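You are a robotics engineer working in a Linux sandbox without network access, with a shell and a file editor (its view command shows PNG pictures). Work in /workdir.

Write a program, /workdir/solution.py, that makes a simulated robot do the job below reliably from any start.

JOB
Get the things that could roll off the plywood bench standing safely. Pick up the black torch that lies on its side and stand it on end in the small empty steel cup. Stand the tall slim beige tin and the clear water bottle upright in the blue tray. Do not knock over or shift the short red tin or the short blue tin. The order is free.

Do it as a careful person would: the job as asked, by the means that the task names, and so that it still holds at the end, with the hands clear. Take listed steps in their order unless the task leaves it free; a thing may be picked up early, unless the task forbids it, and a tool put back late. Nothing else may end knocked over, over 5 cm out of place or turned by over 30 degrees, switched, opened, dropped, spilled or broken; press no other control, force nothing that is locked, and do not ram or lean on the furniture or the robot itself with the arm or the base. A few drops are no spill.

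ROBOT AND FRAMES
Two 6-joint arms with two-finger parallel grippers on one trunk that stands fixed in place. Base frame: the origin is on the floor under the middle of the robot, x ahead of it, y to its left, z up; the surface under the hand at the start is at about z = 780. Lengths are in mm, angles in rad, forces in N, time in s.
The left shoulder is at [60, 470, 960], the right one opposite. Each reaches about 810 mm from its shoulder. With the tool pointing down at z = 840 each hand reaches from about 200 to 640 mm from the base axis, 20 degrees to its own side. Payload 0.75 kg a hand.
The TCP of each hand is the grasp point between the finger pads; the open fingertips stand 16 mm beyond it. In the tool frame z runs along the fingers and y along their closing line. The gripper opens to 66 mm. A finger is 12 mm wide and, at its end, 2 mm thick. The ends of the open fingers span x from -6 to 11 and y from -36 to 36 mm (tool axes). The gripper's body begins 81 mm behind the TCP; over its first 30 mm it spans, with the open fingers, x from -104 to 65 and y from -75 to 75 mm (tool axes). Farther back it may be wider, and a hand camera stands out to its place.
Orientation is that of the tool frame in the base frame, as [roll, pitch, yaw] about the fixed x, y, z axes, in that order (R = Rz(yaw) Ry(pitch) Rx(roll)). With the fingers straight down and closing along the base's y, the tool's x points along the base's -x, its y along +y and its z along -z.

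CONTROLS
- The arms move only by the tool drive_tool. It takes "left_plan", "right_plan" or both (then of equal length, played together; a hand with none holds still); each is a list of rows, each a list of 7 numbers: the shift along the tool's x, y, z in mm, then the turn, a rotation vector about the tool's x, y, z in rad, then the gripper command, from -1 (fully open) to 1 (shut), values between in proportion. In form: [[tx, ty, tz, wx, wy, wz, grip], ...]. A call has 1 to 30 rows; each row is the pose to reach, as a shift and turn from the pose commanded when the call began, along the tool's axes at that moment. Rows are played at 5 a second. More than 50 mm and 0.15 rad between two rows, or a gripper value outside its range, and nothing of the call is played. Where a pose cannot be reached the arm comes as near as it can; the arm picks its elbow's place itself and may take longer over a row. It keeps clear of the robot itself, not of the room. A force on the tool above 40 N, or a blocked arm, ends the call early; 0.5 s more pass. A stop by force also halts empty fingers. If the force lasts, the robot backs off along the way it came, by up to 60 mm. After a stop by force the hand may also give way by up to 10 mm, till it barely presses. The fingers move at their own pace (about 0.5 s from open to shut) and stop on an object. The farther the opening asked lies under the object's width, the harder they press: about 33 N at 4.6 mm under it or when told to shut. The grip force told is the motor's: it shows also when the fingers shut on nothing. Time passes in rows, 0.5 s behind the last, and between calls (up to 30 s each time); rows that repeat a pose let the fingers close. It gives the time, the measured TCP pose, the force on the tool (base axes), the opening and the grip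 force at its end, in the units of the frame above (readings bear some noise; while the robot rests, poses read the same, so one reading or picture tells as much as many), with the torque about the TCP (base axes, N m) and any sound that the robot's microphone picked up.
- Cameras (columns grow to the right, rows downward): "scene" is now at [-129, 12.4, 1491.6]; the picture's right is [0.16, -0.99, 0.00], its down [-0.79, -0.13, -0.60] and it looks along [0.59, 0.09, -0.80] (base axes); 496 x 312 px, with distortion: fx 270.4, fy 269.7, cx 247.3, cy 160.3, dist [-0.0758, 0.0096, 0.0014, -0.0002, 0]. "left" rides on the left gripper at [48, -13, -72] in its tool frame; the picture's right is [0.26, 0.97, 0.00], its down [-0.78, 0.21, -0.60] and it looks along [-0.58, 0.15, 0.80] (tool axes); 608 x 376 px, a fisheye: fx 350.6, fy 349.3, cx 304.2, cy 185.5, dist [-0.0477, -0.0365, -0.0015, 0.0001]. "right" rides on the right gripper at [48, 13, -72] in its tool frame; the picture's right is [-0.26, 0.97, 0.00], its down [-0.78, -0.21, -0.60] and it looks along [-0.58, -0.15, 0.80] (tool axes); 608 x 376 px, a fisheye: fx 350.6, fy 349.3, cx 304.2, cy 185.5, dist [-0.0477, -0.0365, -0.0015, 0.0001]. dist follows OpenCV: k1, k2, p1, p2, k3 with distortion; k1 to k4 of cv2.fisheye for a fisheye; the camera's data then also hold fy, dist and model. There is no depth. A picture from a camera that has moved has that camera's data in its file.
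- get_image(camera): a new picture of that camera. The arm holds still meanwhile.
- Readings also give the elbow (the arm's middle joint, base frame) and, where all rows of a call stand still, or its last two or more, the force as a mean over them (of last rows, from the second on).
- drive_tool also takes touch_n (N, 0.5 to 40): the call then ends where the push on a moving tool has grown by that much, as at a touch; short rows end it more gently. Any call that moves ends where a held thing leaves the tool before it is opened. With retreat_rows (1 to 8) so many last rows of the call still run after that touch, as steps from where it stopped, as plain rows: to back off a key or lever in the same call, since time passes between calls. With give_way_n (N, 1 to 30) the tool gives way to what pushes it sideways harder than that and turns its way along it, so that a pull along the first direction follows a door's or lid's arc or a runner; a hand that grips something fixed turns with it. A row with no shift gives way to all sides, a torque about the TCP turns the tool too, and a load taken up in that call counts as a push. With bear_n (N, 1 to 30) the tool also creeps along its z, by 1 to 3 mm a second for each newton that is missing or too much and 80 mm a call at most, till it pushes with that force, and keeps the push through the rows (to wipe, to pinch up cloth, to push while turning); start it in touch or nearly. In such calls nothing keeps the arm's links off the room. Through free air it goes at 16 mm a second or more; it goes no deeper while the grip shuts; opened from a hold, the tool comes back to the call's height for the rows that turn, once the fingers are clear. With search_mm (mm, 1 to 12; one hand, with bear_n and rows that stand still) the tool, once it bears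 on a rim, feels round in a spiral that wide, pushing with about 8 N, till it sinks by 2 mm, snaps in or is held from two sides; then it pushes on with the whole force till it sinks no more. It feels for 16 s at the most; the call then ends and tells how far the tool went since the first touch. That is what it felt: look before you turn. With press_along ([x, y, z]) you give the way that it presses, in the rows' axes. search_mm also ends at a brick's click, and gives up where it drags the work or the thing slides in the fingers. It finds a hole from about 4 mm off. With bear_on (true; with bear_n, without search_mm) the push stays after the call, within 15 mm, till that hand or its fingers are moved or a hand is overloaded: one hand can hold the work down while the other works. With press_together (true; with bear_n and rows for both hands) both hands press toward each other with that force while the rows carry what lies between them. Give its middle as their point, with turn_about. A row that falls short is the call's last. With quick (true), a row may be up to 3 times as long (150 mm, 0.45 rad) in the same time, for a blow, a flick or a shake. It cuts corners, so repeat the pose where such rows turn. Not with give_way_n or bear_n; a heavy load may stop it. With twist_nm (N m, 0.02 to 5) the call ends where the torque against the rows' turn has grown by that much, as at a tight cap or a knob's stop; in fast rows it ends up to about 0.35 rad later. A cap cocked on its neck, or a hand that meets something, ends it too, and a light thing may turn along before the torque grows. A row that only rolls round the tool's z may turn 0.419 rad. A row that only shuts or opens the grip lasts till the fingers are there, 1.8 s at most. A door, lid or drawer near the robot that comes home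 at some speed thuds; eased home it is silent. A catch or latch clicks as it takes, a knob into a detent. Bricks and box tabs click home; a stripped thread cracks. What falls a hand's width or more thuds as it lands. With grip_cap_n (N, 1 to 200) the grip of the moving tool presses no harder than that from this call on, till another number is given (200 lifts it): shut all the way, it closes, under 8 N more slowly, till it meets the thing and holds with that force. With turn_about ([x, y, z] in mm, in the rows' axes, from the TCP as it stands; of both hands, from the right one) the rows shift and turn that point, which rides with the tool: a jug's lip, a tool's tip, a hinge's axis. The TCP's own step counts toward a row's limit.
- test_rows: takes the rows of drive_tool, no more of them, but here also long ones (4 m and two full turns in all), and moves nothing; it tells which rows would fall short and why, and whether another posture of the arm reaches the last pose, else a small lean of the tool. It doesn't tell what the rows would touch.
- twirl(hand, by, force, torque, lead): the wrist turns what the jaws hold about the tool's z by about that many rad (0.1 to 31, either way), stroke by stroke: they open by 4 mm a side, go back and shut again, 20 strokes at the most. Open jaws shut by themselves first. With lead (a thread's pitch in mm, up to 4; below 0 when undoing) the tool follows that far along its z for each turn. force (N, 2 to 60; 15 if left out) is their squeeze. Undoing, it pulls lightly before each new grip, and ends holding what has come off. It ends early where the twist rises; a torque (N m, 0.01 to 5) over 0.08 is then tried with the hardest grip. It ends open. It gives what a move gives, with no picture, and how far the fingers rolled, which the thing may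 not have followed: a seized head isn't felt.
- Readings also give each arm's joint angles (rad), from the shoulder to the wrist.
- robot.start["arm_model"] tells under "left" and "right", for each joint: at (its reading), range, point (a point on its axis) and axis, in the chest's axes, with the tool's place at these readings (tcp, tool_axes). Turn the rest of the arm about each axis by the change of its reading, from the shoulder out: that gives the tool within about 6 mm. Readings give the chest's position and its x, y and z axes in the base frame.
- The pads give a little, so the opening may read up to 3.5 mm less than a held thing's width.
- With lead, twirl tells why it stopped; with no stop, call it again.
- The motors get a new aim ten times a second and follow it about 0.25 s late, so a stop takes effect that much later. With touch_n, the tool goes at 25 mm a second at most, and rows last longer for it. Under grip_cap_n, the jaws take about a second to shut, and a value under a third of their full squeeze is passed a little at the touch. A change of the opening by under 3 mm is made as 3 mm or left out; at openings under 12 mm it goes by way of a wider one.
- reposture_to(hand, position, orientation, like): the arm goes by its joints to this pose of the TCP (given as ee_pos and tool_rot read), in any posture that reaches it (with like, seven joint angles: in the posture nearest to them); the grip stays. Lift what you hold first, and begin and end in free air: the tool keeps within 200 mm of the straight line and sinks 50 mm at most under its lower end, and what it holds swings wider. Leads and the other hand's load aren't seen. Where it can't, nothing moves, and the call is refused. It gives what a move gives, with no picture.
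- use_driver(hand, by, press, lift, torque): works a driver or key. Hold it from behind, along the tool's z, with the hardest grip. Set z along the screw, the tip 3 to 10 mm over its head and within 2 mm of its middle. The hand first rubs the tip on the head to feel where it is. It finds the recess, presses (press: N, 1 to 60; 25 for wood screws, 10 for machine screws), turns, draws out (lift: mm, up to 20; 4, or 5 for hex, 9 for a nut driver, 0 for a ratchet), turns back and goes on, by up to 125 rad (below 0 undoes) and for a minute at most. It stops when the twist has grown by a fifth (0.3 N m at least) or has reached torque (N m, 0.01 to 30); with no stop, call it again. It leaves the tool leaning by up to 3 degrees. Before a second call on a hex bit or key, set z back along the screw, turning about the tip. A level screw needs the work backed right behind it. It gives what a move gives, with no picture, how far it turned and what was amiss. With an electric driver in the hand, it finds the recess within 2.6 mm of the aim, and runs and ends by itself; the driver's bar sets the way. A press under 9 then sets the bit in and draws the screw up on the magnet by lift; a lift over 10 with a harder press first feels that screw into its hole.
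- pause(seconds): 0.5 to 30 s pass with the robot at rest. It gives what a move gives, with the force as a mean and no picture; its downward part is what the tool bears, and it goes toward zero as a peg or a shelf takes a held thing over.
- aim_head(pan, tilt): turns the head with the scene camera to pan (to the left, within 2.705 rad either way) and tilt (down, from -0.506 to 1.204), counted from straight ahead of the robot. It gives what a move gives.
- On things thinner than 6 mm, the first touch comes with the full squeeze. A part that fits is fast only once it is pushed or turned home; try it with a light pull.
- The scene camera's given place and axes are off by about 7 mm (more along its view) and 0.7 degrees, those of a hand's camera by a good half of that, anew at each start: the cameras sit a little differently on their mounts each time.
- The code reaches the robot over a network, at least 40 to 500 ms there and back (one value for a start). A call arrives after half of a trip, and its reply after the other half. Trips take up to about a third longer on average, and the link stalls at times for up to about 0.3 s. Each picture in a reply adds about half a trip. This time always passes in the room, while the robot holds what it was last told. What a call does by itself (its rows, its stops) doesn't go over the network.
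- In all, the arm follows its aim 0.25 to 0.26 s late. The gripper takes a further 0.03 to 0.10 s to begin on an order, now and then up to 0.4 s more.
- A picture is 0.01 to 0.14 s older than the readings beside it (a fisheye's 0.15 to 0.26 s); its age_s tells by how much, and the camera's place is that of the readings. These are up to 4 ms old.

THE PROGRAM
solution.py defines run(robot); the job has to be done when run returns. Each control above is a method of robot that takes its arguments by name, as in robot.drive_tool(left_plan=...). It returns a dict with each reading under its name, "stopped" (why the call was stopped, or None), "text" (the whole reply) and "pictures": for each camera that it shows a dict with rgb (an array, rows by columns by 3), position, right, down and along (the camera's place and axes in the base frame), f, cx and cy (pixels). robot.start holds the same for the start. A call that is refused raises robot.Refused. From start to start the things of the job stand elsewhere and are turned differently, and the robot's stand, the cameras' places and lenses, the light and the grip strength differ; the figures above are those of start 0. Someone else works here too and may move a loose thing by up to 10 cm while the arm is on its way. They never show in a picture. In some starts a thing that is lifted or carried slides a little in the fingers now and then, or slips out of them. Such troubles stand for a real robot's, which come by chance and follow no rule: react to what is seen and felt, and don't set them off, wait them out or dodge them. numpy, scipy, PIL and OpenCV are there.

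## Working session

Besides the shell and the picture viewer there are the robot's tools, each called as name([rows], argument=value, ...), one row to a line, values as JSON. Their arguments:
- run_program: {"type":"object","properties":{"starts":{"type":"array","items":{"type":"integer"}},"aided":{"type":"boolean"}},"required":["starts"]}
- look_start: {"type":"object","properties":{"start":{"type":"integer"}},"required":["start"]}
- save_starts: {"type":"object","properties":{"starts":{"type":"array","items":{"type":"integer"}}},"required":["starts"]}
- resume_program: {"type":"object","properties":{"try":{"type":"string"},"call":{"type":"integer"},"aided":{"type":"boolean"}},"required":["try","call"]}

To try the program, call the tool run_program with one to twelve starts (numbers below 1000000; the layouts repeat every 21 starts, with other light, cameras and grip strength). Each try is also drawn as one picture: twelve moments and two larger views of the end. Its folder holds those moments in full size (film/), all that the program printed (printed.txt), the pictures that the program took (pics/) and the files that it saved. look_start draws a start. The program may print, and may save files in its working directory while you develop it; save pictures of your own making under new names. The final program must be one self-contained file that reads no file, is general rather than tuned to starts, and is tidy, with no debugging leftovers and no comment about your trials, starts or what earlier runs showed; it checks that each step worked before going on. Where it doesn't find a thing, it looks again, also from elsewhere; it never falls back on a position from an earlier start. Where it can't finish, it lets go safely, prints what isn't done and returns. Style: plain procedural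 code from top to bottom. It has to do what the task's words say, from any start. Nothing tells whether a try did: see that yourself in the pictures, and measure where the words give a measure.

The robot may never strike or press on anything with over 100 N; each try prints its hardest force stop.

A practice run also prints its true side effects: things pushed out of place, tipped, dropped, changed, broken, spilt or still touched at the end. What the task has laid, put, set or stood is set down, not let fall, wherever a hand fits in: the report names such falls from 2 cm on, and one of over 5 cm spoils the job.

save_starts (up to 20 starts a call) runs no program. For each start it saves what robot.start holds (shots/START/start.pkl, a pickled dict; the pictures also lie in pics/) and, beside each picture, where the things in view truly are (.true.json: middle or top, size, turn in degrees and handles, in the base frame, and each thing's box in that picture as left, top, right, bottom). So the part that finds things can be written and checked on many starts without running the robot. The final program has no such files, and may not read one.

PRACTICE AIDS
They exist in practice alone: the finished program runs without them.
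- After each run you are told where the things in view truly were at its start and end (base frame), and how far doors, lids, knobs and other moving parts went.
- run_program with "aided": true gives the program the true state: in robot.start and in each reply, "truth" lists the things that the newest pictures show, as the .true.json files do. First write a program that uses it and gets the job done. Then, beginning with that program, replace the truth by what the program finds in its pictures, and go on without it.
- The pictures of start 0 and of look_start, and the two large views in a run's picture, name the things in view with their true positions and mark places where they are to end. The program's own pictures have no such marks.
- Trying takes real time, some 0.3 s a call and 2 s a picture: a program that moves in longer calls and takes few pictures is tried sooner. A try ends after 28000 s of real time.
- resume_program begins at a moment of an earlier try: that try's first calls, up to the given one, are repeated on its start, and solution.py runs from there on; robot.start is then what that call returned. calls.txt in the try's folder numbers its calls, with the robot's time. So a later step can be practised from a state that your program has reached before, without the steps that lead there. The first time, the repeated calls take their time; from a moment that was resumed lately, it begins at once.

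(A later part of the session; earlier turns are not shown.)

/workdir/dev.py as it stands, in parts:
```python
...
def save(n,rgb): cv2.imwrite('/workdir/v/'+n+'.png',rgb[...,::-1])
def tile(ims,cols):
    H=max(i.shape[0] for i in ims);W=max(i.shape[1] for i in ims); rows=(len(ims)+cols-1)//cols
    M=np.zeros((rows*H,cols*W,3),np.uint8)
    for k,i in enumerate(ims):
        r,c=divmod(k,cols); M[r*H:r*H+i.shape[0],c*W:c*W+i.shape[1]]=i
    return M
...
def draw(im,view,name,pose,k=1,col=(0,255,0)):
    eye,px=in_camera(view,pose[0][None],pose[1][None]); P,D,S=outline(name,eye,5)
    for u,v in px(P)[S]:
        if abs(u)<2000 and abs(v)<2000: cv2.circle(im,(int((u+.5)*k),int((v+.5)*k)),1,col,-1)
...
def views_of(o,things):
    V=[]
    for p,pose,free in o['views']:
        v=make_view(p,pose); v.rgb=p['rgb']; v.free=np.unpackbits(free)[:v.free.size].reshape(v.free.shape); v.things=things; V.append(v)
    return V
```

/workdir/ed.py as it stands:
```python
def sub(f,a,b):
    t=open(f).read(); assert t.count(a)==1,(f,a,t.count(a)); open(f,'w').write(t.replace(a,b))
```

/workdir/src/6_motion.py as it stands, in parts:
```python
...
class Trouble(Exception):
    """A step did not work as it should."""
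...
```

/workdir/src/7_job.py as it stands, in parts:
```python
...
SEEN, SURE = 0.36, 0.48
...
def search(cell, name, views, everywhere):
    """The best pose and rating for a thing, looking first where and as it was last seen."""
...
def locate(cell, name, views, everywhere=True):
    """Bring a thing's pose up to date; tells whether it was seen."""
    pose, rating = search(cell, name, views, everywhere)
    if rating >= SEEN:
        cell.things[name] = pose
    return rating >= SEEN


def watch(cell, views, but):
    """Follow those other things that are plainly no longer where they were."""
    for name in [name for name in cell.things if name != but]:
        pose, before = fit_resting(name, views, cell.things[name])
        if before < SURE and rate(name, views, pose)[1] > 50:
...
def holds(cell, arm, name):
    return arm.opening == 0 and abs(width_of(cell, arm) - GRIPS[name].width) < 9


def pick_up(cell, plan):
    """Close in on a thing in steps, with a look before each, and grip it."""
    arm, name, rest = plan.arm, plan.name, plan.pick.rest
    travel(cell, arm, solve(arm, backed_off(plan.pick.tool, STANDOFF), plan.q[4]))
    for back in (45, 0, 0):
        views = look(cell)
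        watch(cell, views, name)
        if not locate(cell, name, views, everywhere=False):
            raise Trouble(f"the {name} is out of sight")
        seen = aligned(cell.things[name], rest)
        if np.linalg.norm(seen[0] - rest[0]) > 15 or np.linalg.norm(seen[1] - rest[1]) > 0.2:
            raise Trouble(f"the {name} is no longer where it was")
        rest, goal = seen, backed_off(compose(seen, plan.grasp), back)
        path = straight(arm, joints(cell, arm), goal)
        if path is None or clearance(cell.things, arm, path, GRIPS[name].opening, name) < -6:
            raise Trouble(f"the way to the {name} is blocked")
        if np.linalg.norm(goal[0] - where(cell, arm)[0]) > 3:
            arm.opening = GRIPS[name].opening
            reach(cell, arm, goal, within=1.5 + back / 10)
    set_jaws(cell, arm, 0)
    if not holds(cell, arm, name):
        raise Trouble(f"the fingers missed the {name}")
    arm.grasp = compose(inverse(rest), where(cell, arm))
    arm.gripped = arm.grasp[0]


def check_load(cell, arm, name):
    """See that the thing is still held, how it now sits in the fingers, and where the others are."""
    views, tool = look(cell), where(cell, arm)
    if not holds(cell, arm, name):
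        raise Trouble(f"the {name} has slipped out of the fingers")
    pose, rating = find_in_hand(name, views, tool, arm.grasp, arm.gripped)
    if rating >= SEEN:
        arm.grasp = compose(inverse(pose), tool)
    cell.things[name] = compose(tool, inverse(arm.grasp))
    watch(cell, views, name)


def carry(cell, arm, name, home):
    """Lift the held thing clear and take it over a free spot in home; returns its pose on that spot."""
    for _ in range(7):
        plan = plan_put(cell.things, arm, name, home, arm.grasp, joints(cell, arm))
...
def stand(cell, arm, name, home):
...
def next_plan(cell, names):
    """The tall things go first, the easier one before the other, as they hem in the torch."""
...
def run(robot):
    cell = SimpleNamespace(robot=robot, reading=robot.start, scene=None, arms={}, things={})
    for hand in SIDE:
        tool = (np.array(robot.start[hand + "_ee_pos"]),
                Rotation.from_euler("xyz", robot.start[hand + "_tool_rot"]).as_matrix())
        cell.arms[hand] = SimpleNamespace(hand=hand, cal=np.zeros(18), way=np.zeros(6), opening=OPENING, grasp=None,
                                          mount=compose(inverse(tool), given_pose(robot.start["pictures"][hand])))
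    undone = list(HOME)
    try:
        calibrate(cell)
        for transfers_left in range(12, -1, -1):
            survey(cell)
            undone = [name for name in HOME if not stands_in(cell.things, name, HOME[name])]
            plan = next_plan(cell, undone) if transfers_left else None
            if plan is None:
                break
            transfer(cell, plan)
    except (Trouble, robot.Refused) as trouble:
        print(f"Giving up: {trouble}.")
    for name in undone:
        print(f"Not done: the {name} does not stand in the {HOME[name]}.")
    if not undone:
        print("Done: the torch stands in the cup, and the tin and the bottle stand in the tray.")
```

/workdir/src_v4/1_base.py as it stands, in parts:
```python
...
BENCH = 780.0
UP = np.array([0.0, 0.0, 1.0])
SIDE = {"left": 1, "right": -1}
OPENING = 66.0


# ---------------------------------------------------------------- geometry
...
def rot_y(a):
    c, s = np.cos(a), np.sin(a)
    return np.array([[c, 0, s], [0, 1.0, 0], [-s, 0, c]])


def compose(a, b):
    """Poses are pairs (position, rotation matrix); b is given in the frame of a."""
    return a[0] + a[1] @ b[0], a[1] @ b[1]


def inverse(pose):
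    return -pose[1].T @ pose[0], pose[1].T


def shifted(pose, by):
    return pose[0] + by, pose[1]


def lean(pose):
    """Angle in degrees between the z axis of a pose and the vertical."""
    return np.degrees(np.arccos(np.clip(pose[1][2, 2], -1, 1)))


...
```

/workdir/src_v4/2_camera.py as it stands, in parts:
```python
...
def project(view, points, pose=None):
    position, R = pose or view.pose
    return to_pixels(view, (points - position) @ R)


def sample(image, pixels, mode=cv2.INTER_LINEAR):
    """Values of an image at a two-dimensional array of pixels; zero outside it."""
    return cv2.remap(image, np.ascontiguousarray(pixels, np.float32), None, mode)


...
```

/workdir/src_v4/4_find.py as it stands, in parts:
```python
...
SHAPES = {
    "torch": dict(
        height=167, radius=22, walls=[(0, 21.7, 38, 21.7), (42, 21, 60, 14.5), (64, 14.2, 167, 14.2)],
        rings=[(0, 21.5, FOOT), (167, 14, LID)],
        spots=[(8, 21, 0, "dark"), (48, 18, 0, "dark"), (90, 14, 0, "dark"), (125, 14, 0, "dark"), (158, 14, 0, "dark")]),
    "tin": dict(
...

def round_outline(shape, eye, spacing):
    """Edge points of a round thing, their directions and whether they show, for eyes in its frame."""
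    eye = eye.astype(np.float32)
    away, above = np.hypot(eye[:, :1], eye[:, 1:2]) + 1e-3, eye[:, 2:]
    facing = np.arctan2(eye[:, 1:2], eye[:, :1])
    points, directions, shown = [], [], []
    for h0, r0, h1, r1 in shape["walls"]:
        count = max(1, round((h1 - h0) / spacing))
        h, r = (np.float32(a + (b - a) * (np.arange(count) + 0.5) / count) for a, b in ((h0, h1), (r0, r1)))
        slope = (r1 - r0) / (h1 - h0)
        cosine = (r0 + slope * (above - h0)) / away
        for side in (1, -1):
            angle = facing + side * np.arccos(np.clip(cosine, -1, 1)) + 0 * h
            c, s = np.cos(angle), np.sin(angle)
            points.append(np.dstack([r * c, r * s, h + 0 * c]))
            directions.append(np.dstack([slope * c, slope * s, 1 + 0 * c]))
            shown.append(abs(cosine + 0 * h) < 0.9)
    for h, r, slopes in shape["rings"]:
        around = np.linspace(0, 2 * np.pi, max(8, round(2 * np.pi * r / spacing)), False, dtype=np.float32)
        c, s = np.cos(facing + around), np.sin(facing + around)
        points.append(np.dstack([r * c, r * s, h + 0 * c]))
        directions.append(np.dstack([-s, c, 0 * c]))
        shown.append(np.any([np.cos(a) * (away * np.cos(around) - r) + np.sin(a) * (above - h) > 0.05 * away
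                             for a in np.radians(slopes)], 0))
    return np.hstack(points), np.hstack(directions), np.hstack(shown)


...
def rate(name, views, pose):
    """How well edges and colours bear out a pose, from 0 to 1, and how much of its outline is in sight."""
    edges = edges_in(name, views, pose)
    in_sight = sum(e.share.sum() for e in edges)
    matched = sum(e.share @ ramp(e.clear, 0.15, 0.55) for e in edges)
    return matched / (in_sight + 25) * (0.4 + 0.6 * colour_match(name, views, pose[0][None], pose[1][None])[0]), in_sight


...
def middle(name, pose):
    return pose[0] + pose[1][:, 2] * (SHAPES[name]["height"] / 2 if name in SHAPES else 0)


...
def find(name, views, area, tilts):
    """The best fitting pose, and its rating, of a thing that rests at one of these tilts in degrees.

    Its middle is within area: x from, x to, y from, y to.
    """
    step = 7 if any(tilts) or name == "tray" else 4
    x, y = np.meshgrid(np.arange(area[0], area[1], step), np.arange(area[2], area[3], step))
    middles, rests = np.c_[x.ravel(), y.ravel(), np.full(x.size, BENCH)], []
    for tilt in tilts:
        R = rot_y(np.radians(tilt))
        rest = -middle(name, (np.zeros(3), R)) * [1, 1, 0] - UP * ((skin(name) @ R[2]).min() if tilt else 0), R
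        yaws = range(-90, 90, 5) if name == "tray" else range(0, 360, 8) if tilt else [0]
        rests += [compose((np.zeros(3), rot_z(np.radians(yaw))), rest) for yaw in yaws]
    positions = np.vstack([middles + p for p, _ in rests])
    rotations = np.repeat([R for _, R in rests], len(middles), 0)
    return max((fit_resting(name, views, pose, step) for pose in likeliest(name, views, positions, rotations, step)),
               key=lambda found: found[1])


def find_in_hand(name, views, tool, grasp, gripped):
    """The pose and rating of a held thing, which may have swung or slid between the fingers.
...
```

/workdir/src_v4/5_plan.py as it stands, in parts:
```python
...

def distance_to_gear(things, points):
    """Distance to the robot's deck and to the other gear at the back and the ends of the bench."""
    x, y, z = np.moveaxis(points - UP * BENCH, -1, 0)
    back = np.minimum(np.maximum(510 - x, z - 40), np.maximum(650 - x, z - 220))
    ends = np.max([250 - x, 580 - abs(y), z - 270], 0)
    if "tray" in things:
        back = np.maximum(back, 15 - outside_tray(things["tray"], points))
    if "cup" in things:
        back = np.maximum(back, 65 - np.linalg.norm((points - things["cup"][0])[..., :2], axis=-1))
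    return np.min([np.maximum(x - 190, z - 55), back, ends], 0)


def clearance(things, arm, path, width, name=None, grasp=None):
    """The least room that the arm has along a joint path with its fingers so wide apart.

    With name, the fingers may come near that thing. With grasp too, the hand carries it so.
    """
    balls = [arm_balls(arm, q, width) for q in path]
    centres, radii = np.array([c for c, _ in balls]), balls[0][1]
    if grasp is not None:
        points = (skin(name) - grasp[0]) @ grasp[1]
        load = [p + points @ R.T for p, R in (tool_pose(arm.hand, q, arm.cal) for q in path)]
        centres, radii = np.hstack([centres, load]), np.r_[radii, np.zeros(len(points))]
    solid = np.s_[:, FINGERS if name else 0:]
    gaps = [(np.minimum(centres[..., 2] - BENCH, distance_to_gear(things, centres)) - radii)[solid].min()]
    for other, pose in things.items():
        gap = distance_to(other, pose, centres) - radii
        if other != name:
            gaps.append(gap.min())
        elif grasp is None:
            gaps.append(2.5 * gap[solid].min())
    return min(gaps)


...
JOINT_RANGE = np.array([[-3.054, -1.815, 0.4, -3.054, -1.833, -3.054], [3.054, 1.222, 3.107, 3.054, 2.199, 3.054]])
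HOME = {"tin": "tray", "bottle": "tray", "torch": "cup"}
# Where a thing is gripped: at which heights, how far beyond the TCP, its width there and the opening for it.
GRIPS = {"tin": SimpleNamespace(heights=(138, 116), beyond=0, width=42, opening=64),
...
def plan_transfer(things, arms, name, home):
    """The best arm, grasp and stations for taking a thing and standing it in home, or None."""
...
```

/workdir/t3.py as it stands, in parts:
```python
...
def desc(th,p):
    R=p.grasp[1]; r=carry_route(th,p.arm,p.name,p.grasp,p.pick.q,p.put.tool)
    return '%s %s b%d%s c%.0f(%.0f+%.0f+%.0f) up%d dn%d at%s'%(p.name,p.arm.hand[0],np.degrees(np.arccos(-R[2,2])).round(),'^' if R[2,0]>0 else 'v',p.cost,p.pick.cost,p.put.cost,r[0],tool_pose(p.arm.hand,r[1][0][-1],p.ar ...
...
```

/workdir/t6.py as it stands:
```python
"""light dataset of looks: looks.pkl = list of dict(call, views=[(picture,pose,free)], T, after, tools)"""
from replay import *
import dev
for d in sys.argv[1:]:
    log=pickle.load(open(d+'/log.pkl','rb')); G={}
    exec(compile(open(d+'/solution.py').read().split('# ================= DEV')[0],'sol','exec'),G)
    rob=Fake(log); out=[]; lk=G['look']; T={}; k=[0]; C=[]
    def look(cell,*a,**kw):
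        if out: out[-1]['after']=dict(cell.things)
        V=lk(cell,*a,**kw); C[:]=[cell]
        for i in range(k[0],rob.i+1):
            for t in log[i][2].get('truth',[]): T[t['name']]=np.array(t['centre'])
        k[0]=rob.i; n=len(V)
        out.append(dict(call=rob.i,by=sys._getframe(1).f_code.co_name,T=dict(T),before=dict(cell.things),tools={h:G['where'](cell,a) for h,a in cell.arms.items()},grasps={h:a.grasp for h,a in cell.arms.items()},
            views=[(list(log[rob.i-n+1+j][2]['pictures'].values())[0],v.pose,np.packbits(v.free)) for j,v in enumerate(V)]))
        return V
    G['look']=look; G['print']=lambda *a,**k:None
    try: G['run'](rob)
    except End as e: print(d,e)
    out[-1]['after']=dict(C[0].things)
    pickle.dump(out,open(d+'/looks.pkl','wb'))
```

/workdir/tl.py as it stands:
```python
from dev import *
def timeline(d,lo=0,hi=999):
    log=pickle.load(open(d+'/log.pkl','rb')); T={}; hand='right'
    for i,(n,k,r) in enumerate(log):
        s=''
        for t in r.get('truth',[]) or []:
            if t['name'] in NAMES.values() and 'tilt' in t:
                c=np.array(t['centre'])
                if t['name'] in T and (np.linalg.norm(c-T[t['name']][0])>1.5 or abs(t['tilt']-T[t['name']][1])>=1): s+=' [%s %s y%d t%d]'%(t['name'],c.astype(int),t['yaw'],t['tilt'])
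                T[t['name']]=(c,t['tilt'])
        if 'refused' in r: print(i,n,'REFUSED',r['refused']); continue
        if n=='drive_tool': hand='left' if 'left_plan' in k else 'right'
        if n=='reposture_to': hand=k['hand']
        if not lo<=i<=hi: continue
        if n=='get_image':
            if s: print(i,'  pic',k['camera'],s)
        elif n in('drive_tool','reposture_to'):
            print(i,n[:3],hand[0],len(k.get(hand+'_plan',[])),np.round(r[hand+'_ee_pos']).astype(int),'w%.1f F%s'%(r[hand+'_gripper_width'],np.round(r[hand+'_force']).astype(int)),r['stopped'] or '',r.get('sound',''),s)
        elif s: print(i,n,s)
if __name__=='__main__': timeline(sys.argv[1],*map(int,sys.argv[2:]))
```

run_program(starts=[21,22,23,24,25,26], aided=true)

```text
start 21: the program ran to its end; ended at 363 s after 238 calls; force stops 0; side effects: none; picture: runs/010_start21/film.png
truly, at the start (base frame, mm): torch middle [340.0, 217.0, 802.0], turned -57.0 degrees; counting cup middle [480.0, 100.0, 815.0], turned 180.0 degrees; flux tin middle [405.0, -13.0, 865.0], turned 133.0 degrees; blue tray middle [640.0, -70.0, 797.0], turned -90.0 degrees; water bottle middle [383.0, -263.0, 881.0], turned 79.0 degrees; paste tin middle [710.0, -70.0, 818.0], turned 180.0 degrees; lid middle [383.0, -263.0, 980.0], turned 79.0 degrees; tips tin middle [480.0, 250.0, 805.0], turned 180.0 degrees; greasy nozzle middle [545.0, 149.0, 800.0], turned -164.0 degrees; greasy nozzle middle [547.0, 202.0, 800.0], turned -66.0 degrees; greasy nozzle middle [543.0, 251.0, 800.0], turned -58.0 degrees; greasy nozzle middle [588.0, 151.0, 800.0], turned -2.0 degrees; greasy nozzle middle [588.0, 197.0, 800.0], turned 119.0 degrees; greasy nozzle middle [588.0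, 249.0, 800.0], turned 70.0 degrees; ultrasonic cleaner power switch middle [659.0, 135.0, 830.0], turned to 0.0 degrees (shut 0.0, open 90.0); red tray middle [610.0, -250.0, 797.0], turned -90.0 degrees
truly, at the end (base frame, mm): torch middle [481.0, 96.0, 866.0], turned -3.0 degrees; counting cup middle [480.0, 100.0, 815.0], turned 180.0 degrees; flux tin middle [560.0, -117.0, 868.0], turned 125.0 degrees; blue tray middle [640.0, -70.0, 797.0], turned -90.0 degrees; water bottle middle [570.0, -35.0, 884.0], turned 113.0 degrees; paste tin middle [710.0, -70.0, 818.0], turned 180.0 degrees; tips tin middle [480.0, 250.0, 805.0], turned 180.0 degrees; greasy nozzle middle [543.0, 251.0, 800.0], turned -58.0 degrees; magnetised punch middle [570.0, 422.0, 802.0], turned -83.0 degrees; lid middle [570.0, -35.0, 983.0], turned 113.0 degrees; magnetised punch middle [564.0, 478.0, 802.0], turned -25.0 degrees; greasy nozzle middle [547.0, 202.0, 800.0], turned -66.0 degrees; greasy nozzle middle [588.0, 249.0, 800.0], turned 70.0 degrees
truly, parts that move: ultrasonic cleaner power switch turns from 0 (shut) to 90 (open) degrees: 0 at the start, 0 to 0 on the way, 0 at the end; ultrasonic cleaner lid turns from 0 (shut) to 105 (open) degrees: -0 at the start, -0 to -0 on the way, -0 at the end
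INJECTED DROP ('torch', 'lift', 0.7) 172
Checking the load: the left arm was stopped: the held thing left the tool.
Starting over: the torch has slipped out of the fingers.
Done: the torch stands in the cup, and the tin and the bottle stand in the tray.

start 22: the program ran to its end; ended at 406 s after 277 calls; force stops 0; side effects: none; picture: runs/010_start22/film.png
truly, at the start (base frame, mm): torch middle [274.0, 44.0, 802.0], turned -92.0 degrees; counting cup middle [388.0, 181.0, 815.0], turned -92.0 degrees; flux tin middle [388.0, 7.0, 865.0], turned -27.0 degrees; blue tray middle [640.0, -70.0, 797.0], turned -90.0 degrees; water bottle middle [313.0, -228.0, 881.0], turned -102.0 degrees; paste tin middle [710.0, -70.0, 818.0], turned 180.0 degrees; lid middle [313.0, -228.0, 980.0], turned -102.0 degrees; tips tin middle [480.0, 250.0, 805.0], turned 180.0 degrees; greasy nozzle middle [545.0, 149.0, 800.0], turned -164.0 degrees; greasy nozzle middle [547.0, 202.0, 800.0], turned -66.0 degrees; greasy nozzle middle [588.0, 151.0, 800.0], turned -2.0 degrees; greasy nozzle middle [543.0, 251.0, 800.0], turned -58.0 degrees; greasy nozzle middle [588.0, 197.0, 800.0], turned 119.0 degrees; greasy nozzle middle [588.0, 249.0, 800.0], turned 70.0 degrees; ultrasonic cleaner power switch middle [659.0, 135.0, 830.0], turned to 0.0 degrees (shut 0.0, open 90.0)
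truly, at the end (base frame, mm): torch middle [389.0, 172.0, 866.0], turned -88.0 degrees; counting cup middle [388.0, 181.0, 815.0], turned -92.0 degrees; flux tin middle [560.0, -120.0, 868.0], turned -42.0 degrees; blue tray middle [640.0, -70.0, 797.0], turned -90.0 degrees; water bottle middle [570.0, -31.0, 884.0], turned -81.0 degrees; paste tin middle [710.0, -70.0, 818.0], turned 180.0 degrees; tips tin middle [480.0, 250.0, 805.0], turned 180.0 degrees; greasy nozzle middle [543.0, 251.0, 800.0], turned -58.0 degrees; magnetised punch middle [570.0, 422.0, 802.0], turned -83.0 degrees; magnetised punch middle [564.0, 478.0, 802.0], turned -25.0 degrees; greasy nozzle middle [547.0, 202.0, 800.0], turned -66.0 degrees; lid middle [570.0, -31.0, 983.0], turned -81.0 degrees; greasy nozzle middle [588.0, 249.0, 800.0], turned 70.0 degrees
truly, parts that move: ultrasonic cleaner power switch turns from 0 (shut) to 90 (open) degrees: 0 at the start, 0 to 0 on the way, 0 at the end; ultrasonic cleaner lid turns from 0 (shut) to 105 (open) degrees: -0 at the start, -0 to -0 on the way, -0 at the end
INJECTED DROP ('torch', 'across', 0.5) 188
Checking the load: the left arm was stopped: the held thing left the tool.
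Starting over: the torch has slipped out of the fingers.
Done: the torch stands in the cup, and the tin and the bottle stand in the tray.

start 23: the program ran to its end; ended at 326 s after 228 calls; force stops 0; side effects: sill tin tipped; sill tin was dropped, not set down; flux tin was let fall 9 cm into its place; picture: runs/010_start23/film.png
truly, at the start (base frame, mm): torch middle [330.0, 12.0, 802.0], turned -154.0 degrees; counting cup middle [480.0, 50.0, 815.0], turned -180.0 degrees; flux tin middle [475.0, -58.0, 865.0], turned -148.0 degrees; blue tray middle [640.0, -120.0, 797.0], turned -90.0 degrees; water bottle middle [334.0, -312.0, 881.0], turned -158.0 degrees; paste tin middle [710.0, -120.0, 818.0], turned -180.0 degrees; lid middle [334.0, -312.0, 980.0], turned -158.0 degrees; tips tin middle [480.0, 200.0, 805.0], turned -180.0 degrees; greasy nozzle middle [544.0, 99.0, 800.0], turned -164.0 degrees; greasy nozzle middle [547.0, 152.0, 800.0], turned -66.0 degrees; greasy nozzle middle [543.0, 201.0, 800.0], turned -58.0 degrees; greasy nozzle middle [588.0, 101.0, 800.0], turned -2.0 degrees; greasy nozzle middle [588.0, 147.0, 800.0], turned 119.0 degrees; greasy nozzle middle [587.0, 199.0, 800.0], turned 70.0 degrees; ultrasonic cleaner power switch middle [659.0, 85.0, 830.0], turned to 0.0 degrees (shut 0.0, open 90.0); red tray middle [610.0, -300.0, 797.0], turned -90.0 degrees
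truly, at the end (base frame, mm): torch middle [478.0, 49.0, 866.0], turned 20.0 degrees; counting cup middle [480.0, 50.0, 815.0], turned 180.0 degrees; flux tin middle [484.0, -57.0, 826.0], turned -120.0 degrees; blue tray middle [640.0, -120.0, 797.0], turned -90.0 degrees; water bottle middle [567.0, -153.0, 884.0], turned -157.0 degrees; paste tin middle [710.0, -120.0, 818.0], turned 180.0 degrees; lid middle [567.0, -153.0, 983.0], turned -157.0 degrees; tips tin middle [480.0, 200.0, 805.0], turned -180.0 degrees; magnetised punch middle [570.0, 372.0, 802.0], turned -83.0 degrees; magnetised punch middle [564.0, 429.0, 802.0], turned -25.0 degrees; greasy nozzle middle [543.0, 201.0, 800.0], turned -58.0 degrees; magnetised punch middle [615.0, 372.0, 802.0], turned 171.0 degrees
truly, parts that move: ultrasonic cleaner power switch turns from 0 (shut) to 90 (open) degrees: 0 at the start, 0 to 0 on the way, 0 at the end; ultrasonic cleaner lid turns from 0 (shut) to 105 (open) degrees: -0 at the start, -0 to -0 on the way, -0 at the end
INJECTED DROP ('tin', 'across', 1.0) 80
Checking the load: the right arm was stopped: the held thing left the tool.
Starting over: the tin has slipped out of the fingers.
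Starting over: the torch is no longer where it was.
Not done: the tin does not stand in the tray.

start 24: the program ran to its end; ended at 303 s after 211 calls; force stops 0; side effects: sill tin tipped; sill tin was dropped, not set down; flux tin was let fall 12 cm into its place; picture: runs/010_start24/film.png
truly, at the start (base frame, mm): torch middle [370.0, 146.0, 802.0], turned -101.0 degrees; counting cup middle [480.0, 100.0, 815.0], turned 180.0 degrees; flux tin middle [451.0, 8.0, 865.0], turned -28.0 degrees; blue tray middle [640.0, -70.0, 797.0], turned -90.0 degrees; water bottle middle [420.0, -299.0, 881.0], turned 158.0 degrees; paste tin middle [710.0, -70.0, 818.0], turned 180.0 degrees; lid middle [420.0, -299.0, 980.0], turned 158.0 degrees; red tray middle [610.0, -250.0, 797.0], turned -90.0 degrees; tips tin middle [480.0, 250.0, 805.0], turned 180.0 degrees; greasy nozzle middle [545.0, 149.0, 800.0], turned -164.0 degrees; greasy nozzle middle [547.0, 202.0, 800.0], turned -66.0 degrees; greasy nozzle middle [543.0, 251.0, 800.0], turned -58.0 degrees; greasy nozzle middle [588.0, 151.0, 800.0], turned -2.0 degrees
truly, at the end (base frame, mm): torch middle [482.0, 94.0, 866.0], turned 14.0 degrees; counting cup middle [480.0, 100.0, 815.0], turned 180.0 degrees; flux tin middle [381.0, -77.0, 802.0], turned -75.0 degrees; blue tray middle [639.0, -70.0, 797.0], turned -90.0 degrees; water bottle middle [556.0, -108.0, 884.0], turned 170.0 degrees; paste tin middle [709.0, -71.0, 818.0], turned 180.0 degrees; lid middle [556.0, -108.0, 983.0], turned 170.0 degrees; tips tin middle [480.0, 250.0, 805.0], turned 180.0 degrees; greasy nozzle middle [543.0, 251.0, 800.0], turned -58.0 degrees; magnetised punch middle [570.0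, 422.0, 802.0], turned -83.0 degrees; magnetised punch middle [564.0, 478.0, 802.0], turned -25.0 degrees; greasy nozzle middle [547.0, 202.0, 800.0], turned -66.0 degrees; greasy nozzle middle [588.0, 249.0, 800.0], turned 70.0 degrees
truly, parts that move: ultrasonic cleaner power switch turns from 0 (shut) to 90 (open) degrees: 0 at the start, 0 to 0 on the way, 0 at the end; ultrasonic cleaner lid turns from 0 (shut) to 105 (open) degrees: -0 at the start, -0 to -0 on the way, -0 at the end
INJECTED DROP ('tin', 'across', 0.4) 85
Checking the load: the right arm was stopped: the held thing left the tool.
Starting over: the tin has slipped out of the fingers.
Starting over: the torch is no longer where it was.
Not done: the tin does not stand in the tray.

start 25: the program ran to its end; ended at 533 s after 309 calls; force stops 0; side effects: none; picture: runs/010_start25/film.png
truly, at the start (base frame, mm): torch middle [307.0, 184.0, 802.0], turned -29.0 degrees; counting cup middle [435.0, -23.0, 815.0], turned -7.0 degrees; flux tin middle [320.0, -9.0, 865.0], turned 75.0 degrees; blue tray middle [628.0, -74.0, 797.0], turned -89.0 degrees; water bottle middle [415.0, -228.0, 881.0], turned -15.0 degrees; paste tin middle [698.0, -72.0, 818.0], turned -179.0 degrees; lid middle [415.0, -228.0, 980.0], turned -15.0 degrees; tips tin middle [480.0, 250.0, 805.0], turned 180.0 degrees; greasy nozzle middle [545.0, 149.0, 800.0], turned -164.0 degrees; greasy nozzle middle [547.0, 202.0, 800.0], turned -66.0 degrees; greasy nozzle middle [543.0, 251.0, 800.0], turned -58.0 degrees; greasy nozzle middle [588.0, 151.0, 800.0], turned -2.0 degrees; greasy nozzle middle [588.0, 197.0, 800.0], turned 119.0 degrees; greasy nozzle middle [588.0, 249.0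, 800.0], turned 70.0 degrees; ultrasonic cleaner power switch middle [659.0, 135.0, 830.0], turned to 0.0 degrees (shut 0.0, open 90.0); magnetised punch middle [570.0, 422.0, 802.0], turned -83.0 degrees
truly, at the end (base frame, mm): torch middle [438.0, -31.0, 866.0], turned 106.0 degrees; counting cup middle [435.0, -23.0, 815.0], turned -7.0 degrees; flux tin middle [547.0, -34.0, 868.0], turned 133.0 degrees; blue tray middle [628.0, -74.0, 797.0], turned -88.0 degrees; water bottle middle [558.0, -111.0, 884.0], turned -27.0 degrees; paste tin middle [698.0, -73.0, 818.0], turned -178.0 degrees; lid middle [558.0, -111.0, 983.0], turned -27.0 degrees; tips tin middle [480.0, 250.0, 805.0], turned 180.0 degrees; greasy nozzle middle [543.0, 251.0, 800.0], turned -58.0 degrees; magnetised punch middle [570.0, 422.0, 802.0], turned -83.0 degrees; magnetised punch middle [564.0, 478.0, 802.0], turned -25.0 degrees; greasy nozzle middle [547.0, 202.0, 800.0], turned -66.0 degrees; greasy nozzle middle [588.0, 249.0, 800.0], turned 70.0 degrees
truly, parts that move: ultrasonic cleaner power switch turns from 0 (shut) to 90 (open) degrees: 0 at the start, 0 to 0 on the way, 0 at the end; ultrasonic cleaner lid turns from 0 (shut) to 105 (open) degrees: -0 at the start, -0 to -0 on the way, -0 at the end
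INJECTED DROP ('bottle', 'across', 0.4) 79
Checking the load: the right arm was stopped: the held thing left the tool.
Starting over: the bottle has slipped out of the fingers.
Checking the load: the left arm was stopped: stopped in row 1 (left hand): the held thing left the tool; the commanded pose is now the measured one.
Starting over: the torch has slipped out of the fingers.
Checking the load: the left arm was stopped: stopped in row 9 (left hand): the held thing left the tool; the commanded pose is now the measured one.
Starting over: the torch has slipped out of the fingers.
Done: the torch stands in the cup, and the tin and the bottle stand in the tray.

start 26: the program ran to its end; ended at 279 s after 201 calls; force stops 0; side effects: sill tin was dropped, not set down; flux tin was let fall 6 cm into its place; picture: runs/010_start26/film.png
truly, at the start (base frame, mm): torch middle [326.0, 0.0, 802.0], turned 150.0 degrees; counting cup middle [480.0, 100.0, 815.0], turned -180.0 degrees; flux tin middle [464.0, -75.0, 865.0], turned 145.0 degrees; blue tray middle [655.0, -62.0, 797.0], turned -97.0 degrees; water bottle middle [379.0, -228.0, 881.0], turned 21.0 degrees; paste tin middle [725.0, -70.0, 818.0], turned 173.0 degrees; lid middle [379.0, -228.0, 980.0], turned 21.0 degrees; tips tin middle [480.0, 250.0, 805.0], turned -180.0 degrees; greasy nozzle middle [544.0, 149.0, 800.0], turned -164.0 degrees; greasy nozzle middle [547.0, 202.0, 800.0], turned -66.0 degrees; greasy nozzle middle [588.0, 151.0, 800.0], turned -2.0 degrees; greasy nozzle middle [543.0, 251.0, 800.0], turned -58.0 degrees; greasy nozzle middle [588.0, 197.0, 800.0], turned 119.0 degrees; ultrasonic cleaner power switch middle [659.0, 135.0, 830.0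], turned to 0.0 degrees (shut 0.0, open 90.0); greasy nozzle middle [587.0, 249.0, 800.0], turned 70.0 degrees; red tray middle [610.0, -250.0, 797.0], turned -90.0 degrees
truly, at the end (base frame, mm): torch middle [479.0, 100.0, 866.0], turned 31.0 degrees; counting cup middle [480.0, 100.0, 815.0], turned -180.0 degrees; flux tin middle [568.0, -101.0, 868.0], turned 161.0 degrees; blue tray middle [655.0, -62.0, 797.0], turned -97.0 degrees; water bottle middle [584.0, -19.0, 884.0], turned 90.0 degrees; paste tin middle [725.0, -70.0, 818.0], turned 173.0 degrees; tips tin middle [480.0, 250.0, 805.0], turned -180.0 degrees; greasy nozzle middle [543.0, 251.0, 800.0], turned -58.0 degrees; magnetised punch middle [570.0, 422.0, 802.0], turned -83.0 degrees; magnetised punch middle [564.0, 479.0, 802.0], turned -25.0 degrees; greasy nozzle middle [547.0, 202.0, 800.0], turned -66.0 degrees
truly, parts that move: ultrasonic cleaner power switch turns from 0 (shut) to 90 (open) degrees: 0 at the start, 0 to 0 on the way, 0 at the end; ultrasonic cleaner lid turns from 0 (shut) to 105 (open) degrees: -0 at the start, -0 to -0 on the way, -0 at the end
INJECTED DROP ('tin', 'across', 1.0) 84
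Checking the load: the right arm was stopped: the held thing left the tool.
Starting over: the tin has slipped out of the fingers.
Done: the torch stands in the cup, and the tin and the bottle stand in the tray.
```

```bash
cd /workdir; export OMP_NUM_THREADS=1; python3 tl.py runs/010_start25 185 310 | cut -c1-210; python3 - <<'EOF'
import pickle
log=pickle.load(open('/workdir/runs/010_start25/log.pkl','rb'))
print([(i,r['left_grip_force']) for i,(n,k,r) in enumerate(log) if n=='drive_tool' and 'left_plan' in k and r['left_grip_force']>3])
EOF
```

```text
185 dri l 2 [ 319  362 1130] w64.0 F[10 -5  6]   
190 rep l 0 [269 205 893] w64.0 F[ 2 -2  7]   
195 dri l 6 [287 195 851] w47.9 F[-9 10  3]   
200 dri l 5 [294 191 806] w47.9 F[ 1 -3  7]   
201 dri l 1 [297 189 806] w47.9 F[-8  9  3]   
202 dri l 1 [296 190 806] w47.9 F[  8 -12  -8]   
207 dri l 2 [295 191 807] w29.0 F[ 3 -6 -2]   
208 dri l 6 [296 192 868] w29.0 F[ -1   0 -13]    [torch [308 185 863] y-29 t0]
213 dri l 26 [297 189 872] w0.0 F[ 1 -5  2] stopped in row 1 (left hand): the held thing left the tool; the commanded pose is now the measured one   [torch [271 140 795] y-36 t173]
218 dri l 2 [297 190 871] w48.2 F[-2  4 -2]   
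219 dri l 9 [274 206 965] w48.2 F[ 0  0 -9]   
220 rep l 0 [ 319  360 1131] w48.2 F[ 1 -2 -9]   
221 dri l 2 [ 319  361 1133] w66.0 F[ 6 -1 -3]   
226 rep l 0 [237 169 892] w66.0 F[ 1 -1  6]   
231 dri l 5 [254 155 851] w47.9 F[-6 10  2]   
236 dri l 5 [256 153 804] w47.9 F[ 1 -4  7]   
237 dri l 1 [258 150 806] w47.9 F[-8 11  3]   
242 dri l 2 [260 150 805] w47.9 F[ 2 -3  7]   
243 dri l 3 [263 147 810] w47.9 F[ -1   2 -11]   
244 dri l 2 [262 149 806] w47.9 F[-4  6  4]   
245 dri l 2 [263 149 806] w29.0 F[-3  5  5]   
246 dri l 12 [262 151 890] w0.0 F[ 1 -1  1] stopped in row 9 (left hand): the held thing left the tool; the commanded pose is now the measured one   [torch [264 144 795] y-30 t173]
251 dri l 2 [262 151 890] w47.9 F[ 1 -3  2]   
252 dri l 9 [237 169 972] w47.9 F[  1   0 -10]   
253 rep l 0 [ 319  360 1131] w47.9 F[ 2 -2 -8]   
254 dri l 2 [ 319  361 1133] w65.7 F[ 1  0 -7]   
259 rep l 0 [226 169 893] w65.7 F[ 2 -2  7]   
264 dri l 5 [245 157 851] w47.9 F[-4 12  3]   
269 dri l 5 [253 153 805] w47.9 F[ 0 -2  6]   
270 dri l 2 [257 147 808] w47.9 F[-6 10  5]   
271 dri l 2 [255 152 807] w47.9 F[  5 -12  -9]   
276 dri l 2 [254 153 807] w29.0 F[ 3 -8 -2]    [torch [266 146 795] y-30 t173]
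277 dri l 10 [255 151 904] w29.0 F[  0   0 -13]    [torch [266 143 891] y-30 t173]
280   pic left  [torch [267 142 893] y-30 t173]
282 dri l 27 [ 430  -22 1011] w29.0 F[-12  14   0]    [torch [434 -33 996] y53 t91]
283 pause  [torch [435 -34 997] y58 t90]
287 dri l 5 [432 -16 966] w29.0 F[ 0 -2  4]    [torch [435 -26 950] y118 t93]
292 dri l 6 [431 -21 908] w29.0 F[-11   9   4]    [torch [435 -31 892] y107 t93]
293 dri l 2 [432 -18 903] w29.0 F[ 2 -4  3]    [torch [435 -27 887] y118 t93]
294 dri l 6 [432 -20 890] w29.0 F[-13  11   5]    [torch [436 -30 875] y115 t93]
295 dri l 3 [434 -21 884] w29.0 F[-4  4  5]    [torch [438 -30 868] y110 t92]
296 dri l 4 [434 -19 882] w29.0 F[-10   7   9]   
301 dri l 2 [434 -19 878] w48.2 F[-3  2  5]    [torch [438 -31 866] y106 t93]
302 dri l 10 [420  76 887] w48.2 F[ 13  -9 -10]   
303 rep l 0 [ 320  361 1131] w48.2 F[  2  -1 -10]   
304 dri l 2 [ 320  362 1132] w66.0 F[ 2 -1 -7]   
[(157, 32.9), (158, 32.8), (159, 33.3), (164, 32.6), (169, 33.0), (174, 33.0), (175, 32.9), (176, 33.0), (177, 32.7), (207, 33.3), (208, 32.4), (213, 25.9), (245, 32.1), (246, 23.0), (276, 32.8), (277, 32.6), (282, 33.0), (287, 32.9), (292, 33.2), (293, 33.2), (294, 33.5), (295, 32.9), (296, 32.4)]
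```

```bash
cd /workdir; export OMP_NUM_THREADS=1; (python3 t6.py runs/010_start23 > v/t6a.txt 2>&1 &) ; python3 t6.py runs/010_start24 > v/t6b.txt 2>&1; while pgrep -f t6.py >/dev/null; do sleep 3; done; cat > t16.py <<'EOF'
from dev import *
ims=[]
for d in sys.argv[1:]:
    L=pickle.load(open(d+'/looks.pkl','rb')); S=[o for o in L if o['by']=='survey']
    for o in S:
        p=o['after'].get('tin'); print(d,o['call'],o['T']['flux tin'],p and (middle('tin',p),p[1][:,2],rate('tin',views_of(o,o['after']),p)))
    o=S[-1]
    for v in views_of(o,o['after']):
        im=v.rgb.copy(); draw(im,v,'tin',o['after']['tin']); ims.append(im)
save('a',tile(ims,3))
EOF
python3 t16.py runs/010_start23 runs/010_start24
```

```text
runs/010_start23 56 [475. -58. 865.] (array([476.29, -57.37, 864.  ]), array([ 0., -0.,  1.]), (np.float64(0.7894107625009401), np.float32(241.14996)))
runs/010_start23 93 [484. -57. 826.] (array([691.2 , 129.1 , 799.32]), array([-0.05,  1.  ,  0.05]), (np.float64(0.45219893747810197), np.float32(170.2726)))
runs/010_start23 147 [484. -57. 826.] (array([692.04, 128.51, 799.1 ]), array([-0.06,  1.  ,  0.08]), (np.float64(0.43587042652709296), np.float32(170.30675)))
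runs/010_start23 165 [484. -57. 826.] (array([692.14, 128.53, 798.51]), array([-0.07,  0.99,  0.08]), (np.float64(0.4248222607831633), np.float32(170.4382)))
runs/010_start23 227 [484. -57. 826.] (array([693.15, 127.61, 798.37]), array([-0.06,  0.99,  0.08]), (np.float64(0.4465453689841214), np.float32(169.53311)))
runs/010_start24 56 [451.   8. 865.] (array([449.03,   6.09, 866.81]), array([0., 0., 1.]), (np.float64(0.6086249854219496), np.float32(246.91951)))
runs/010_start24 97 [381. -77. 802.] (array([385.01, -78.6 , 803.81]), array([0.97, 0.25, 0.  ]), (np.float64(0.42400094204319344), np.float32(196.78818)))
runs/010_start24 146 [381. -77. 802.] (array([688.31, 176.83, 800.37]), array([ 0.01, -1.  , -0.03]), (np.float64(0.41681567873242115), np.float32(194.49338)))
runs/010_start24 159 [381. -77. 802.] (array([689.59, 175.38, 799.12]), array([ 0.03, -1.  , -0.05]), (np.float64(0.42452398918411294), np.float32(192.13171)))
runs/010_start24 210 [381. -77. 802.] (array([690.09, 176.76, 799.04]), array([ 0.05, -1.  , -0.06]), (np.float64(0.40481823223480934), np.float32(190.4787)))
```

View /workdir/v/a.png

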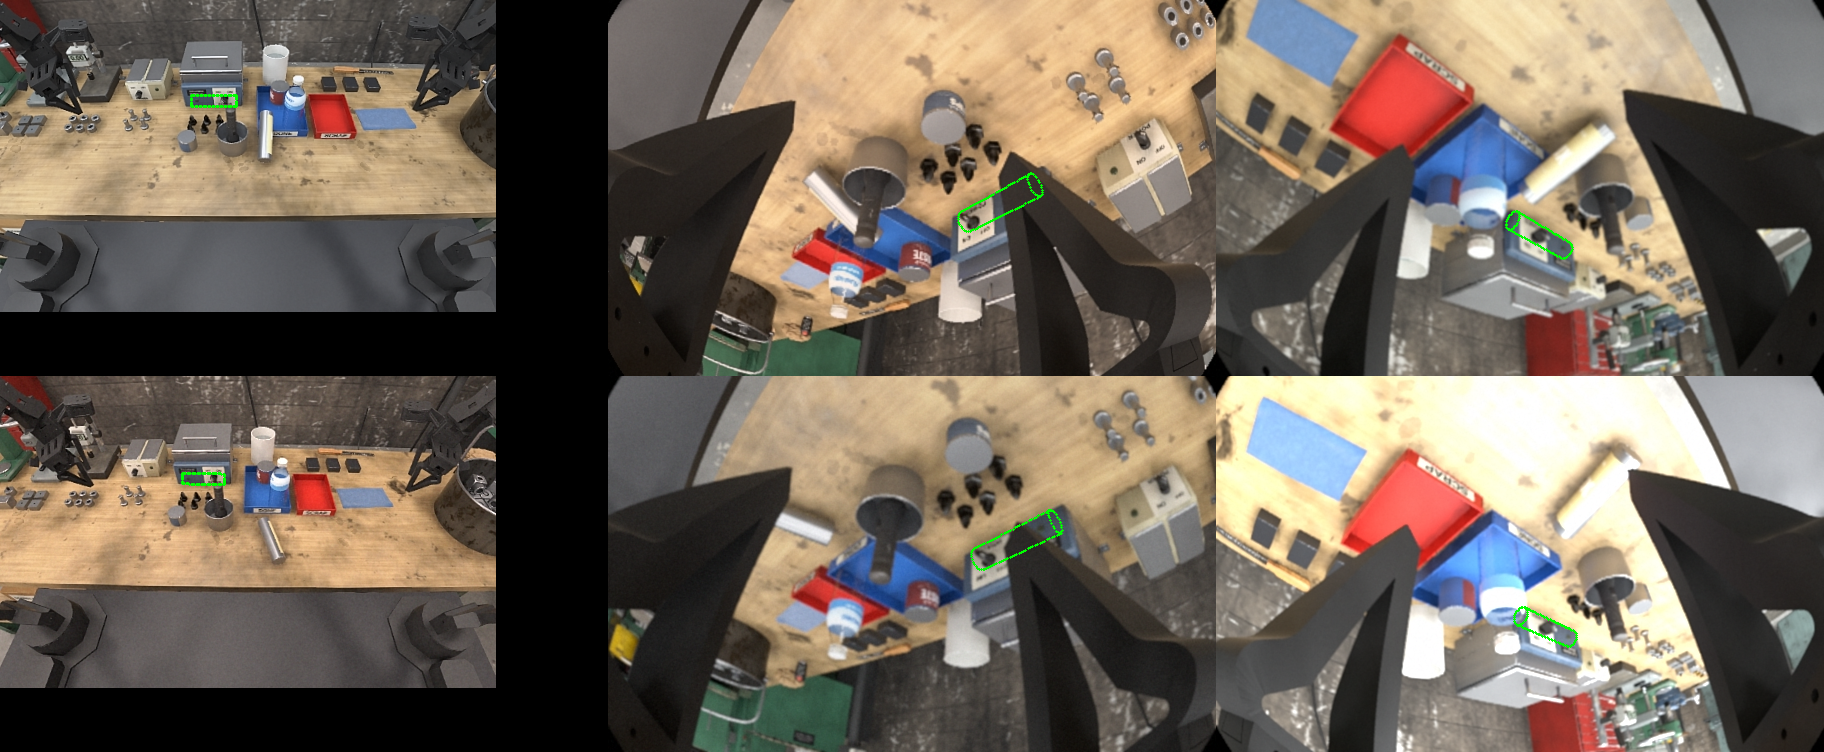

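```bash
cd /workdir; export OMP_NUM_THREADS=1; cat > t17.py <<'EOF'
from dev import *
ims=[]
for d in ['runs/010_start23','runs/010_start24','runs/008_start5','runs/009_start8','runs/009_start15']:
    L=pickle.load(open(d+'/looks.pkl','rb'))
    for by in ('survey','pick_up'):
        S=[o for o in L if o['by']==by and 'tin' in o['after']]
        o=S[0] if by=='survey' else min(S,key=lambda o:abs(min(np.linalg.norm(t[0]-middle('tin',o['after']['tin'])) for t in o['tools'].values())-130))
        V=views_of(o,o['after']); p=o['after']['tin']
        v=min(V[1:],key=lambda v:np.linalg.norm(v.pose[0]-p[0]))
        eye=v.pose[0]-p[0]; a0=np.arctan2(eye[1],eye[0]); a,h=np.meshgrid(a0+np.linspace(-1.5,1.5,150),np.arange(185,-15,-0.5))
        P=p[0]+np.dstack([21*np.cos(a),21*np.sin(a),h]); im=sample(v.rgb,project(v,P))
        for hh in range(0,171,10): cv2.line(im,(0,(185-hh)*2),(8 if hh%50 else 18,(185-hh)*2),(0,255,0),1)
        ims.append(im)
save('a',tile(ims,10))
EOF
python3 t17.py
```

```text
(no output)
```

View /workdir/v/a.png

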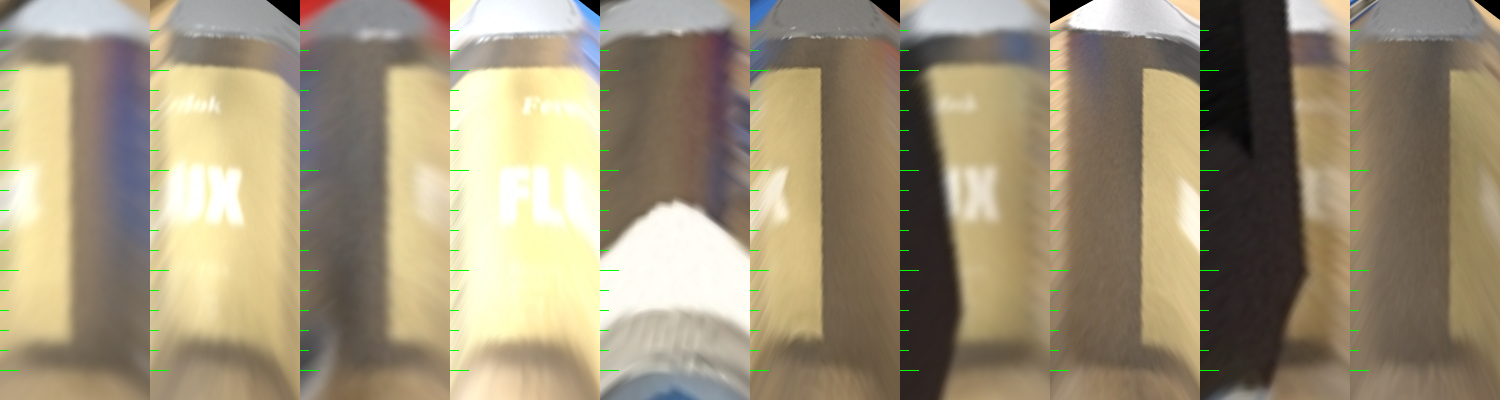

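```bash
cd /workdir; export OMP_NUM_THREADS=1; python3 - <<'EOF'
from ed import sub
sub('src/4_find.py','''    middles, rests = np.c_[x.ravel(), y.ravel(), np.full(x.size, BENCH)], []
''','''    middles, rests = np.c_[x.ravel(), y.ravel(), np.full(x.size, BENCH)], []
    if name in HOME:
        middles = middles[distance_to_gear(views[0].things, middles + UP * 100) > 20]
    if not len(middles):
        return None, 0.0
''')
sub('src/5_plan.py','''HOME = {"tin": "tray", "bottle": "tray", "torch": "cup"}
''','')
sub('src/1_base.py','''OPENING = 66.0
''','''OPENING = 66.0
HOME = {"tin": "tray", "bottle": "tray", "torch": "cup"}
''')
t=open('src/5_plan.py').read()
i=t.index('def distance_to_gear'); j=t.index('def clearance')
gear=t[i:j]; open('src/5_plan.py','w').write(t[:i]+t[j:])
sub('src/4_find.py','def round_outline(',gear+'def round_outline(')
sub('src/7_job.py','''    pose, rating = search(cell, name, views, everywhere)
    if rating >= SEEN:
        cell.things[name] = pose
    return rating >= SEEN
''','''    pose, rating = search(cell, name, views, everywhere)
    if rating < SEEN:
        return False
    if name == "tin" and name in cell.things and lean(pose) > 20:
        # Its ends look alike, but when it topples its foot stays the nearer to where it was.
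        reverse = compose(pose, (UP * SHAPES[name]["height"], rot_y(np.pi)))
        pose = min(pose, reverse, key=lambda way: np.linalg.norm((way[0] - cell.things[name][0])[:2]))
    cell.things[name] = pose
    return True
''')
sub('src/7_job.py','''    if not holds(cell, arm, name):
        raise Trouble(f"the {name} has slipped out of the fingers")
    pose, rating = find_in_hand(name, views, tool, arm.grasp, arm.gripped)
    if rating >= SEEN:
        arm.grasp = compose(inverse(pose), tool)
    cell.things[name] = compose(tool, inverse(arm.grasp))
''','''    cell.things[name] = compose(tool, inverse(arm.grasp))
    if not holds(cell, arm, name):
        raise Trouble(f"the {name} has slipped out of the fingers")
    pose, rating = find_in_hand(name, views, tool, arm.grasp, arm.gripped)
    if rating >= SEEN:
        cell.things[name], arm.grasp = pose, compose(inverse(pose), tool)
''')
sub('src/7_job.py','''        pick_up(cell, plan)
        stand(cell, arm, name, plan.home)
''','''        pick_up(cell, plan)
        cell.unsettled.add(name)
        stand(cell, arm, name, plan.home)
        cell.unsettled.remove(name)
''')
sub('src/7_job.py','arms={}, things={})','arms={}, things={}, unsettled=set())')
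sub('src/7_job.py','''            plan = next_plan(cell, undone) if transfers_left else None
''','''            plan = next_plan(cell, sorted(cell.unsettled.union(undone))) if transfers_left else None
''')
EOF
cat > t18.py <<'EOF'
from dev import *
from t3 import desc,arms
ims=[]
for d in sys.argv[1:]:
    L=pickle.load(open(d+'/looks.pkl','rb')); S=[o for o in L if o['by']=='survey']
    last=shifted(S[0]['after']['tin'],np.array([50,-30,65.]))
    for o in S[1:]:
        cell=SimpleNamespace(things={**o['after'],'tin':last}); V=views_of(o,cell.things); t=time.time()
        r=search(cell,'tin',V,True)[1]; ok=locate(cell,'tin',V); last=p=cell.things['tin']
        pl=plan_transfer(cell.things,arms,'tin','tray') or plan_transfer(cell.things,arms,'tin','bench')
        print(d,o['call'],o['T']['flux tin'],ok,middle('tin',p),p[1][:,2],'%.2f'%r,pl and (pl.home,desc(cell.things,pl)),'%.0fs'%(time.time()-t),flush=True)
    for v in V:
        im=v.rgb.copy(); draw(im,v,'tin',p); ims.append(im)
save('a',tile(ims,3))
EOF
python3 t18.py runs/010_start23 runs/010_start24
```

```text
runs/010_start23 93 [484. -57. 826.] True [495.86 -32.55 799.04] [-0.98 -0.21  0.01] 0.42 ('tray', 'tin r b55^ c154(70+0+66) up102 dn65 at[-82.  47.] e1.14') 19s
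runs/010_start23 147 [484. -57. 826.] True [495.57 -33.07 799.1 ] [-0.98 -0.22  0.01] 0.47 ('tray', 'tin r b65^ c305(81+109+93) up102 dn100 at[-82.  47.] e1.00') 20s
runs/010_start23 165 [484. -57. 826.] True [497.55 -32.86 797.83] [-0.98 -0.2  -0.  ] 0.45 ('tray', 'tin r b65^ c321(96+109+93) up103 dn100 at[-82.  47.] e1.00') 19s
runs/010_start23 227 [484. -57. 826.] True [497.21 -34.34 798.38] [-0.98 -0.2   0.01] 0.44 ('tray', 'tin r b65^ c311(89+107+93) up103 dn100 at[-82.  47.] e1.00') 20s
runs/010_start24 97 [381. -77. 802.] True [384.93 -78.67 803.86] [-0.97 -0.25 -0.  ] 0.42 ('tray', 'tin r b55^ c86(3+2+59) up62 dn65 at[-54.  47.] e1.11') 19s
runs/010_start24 146 [381. -77. 802.] True [ 564.32 -453.25  798.61] [ 0.05 -1.   -0.  ] 0.39 ('tray', 'tin r b90^ c558(207+163+158) up102 dn130 at[-81.  48.] e1.15') 20s
runs/010_start24 159 [381. -77. 802.] True [ 565.15 -454.21  796.34] [ 0.05 -1.   -0.  ] 0.44 ('tray', 'tin r b90^ c597(232+175+160) up104 dn130 at[-81.  48.] e1.15') 19s
runs/010_start24 210 [381. -77. 802.] True [ 565.63 -453.38  795.45] [ 0.05 -1.   -0.  ] 0.45 ('tray', 'tin r b90^ c565(211+166+158) up105 dn130 at[-81.  48.] e1.14') 18s
```

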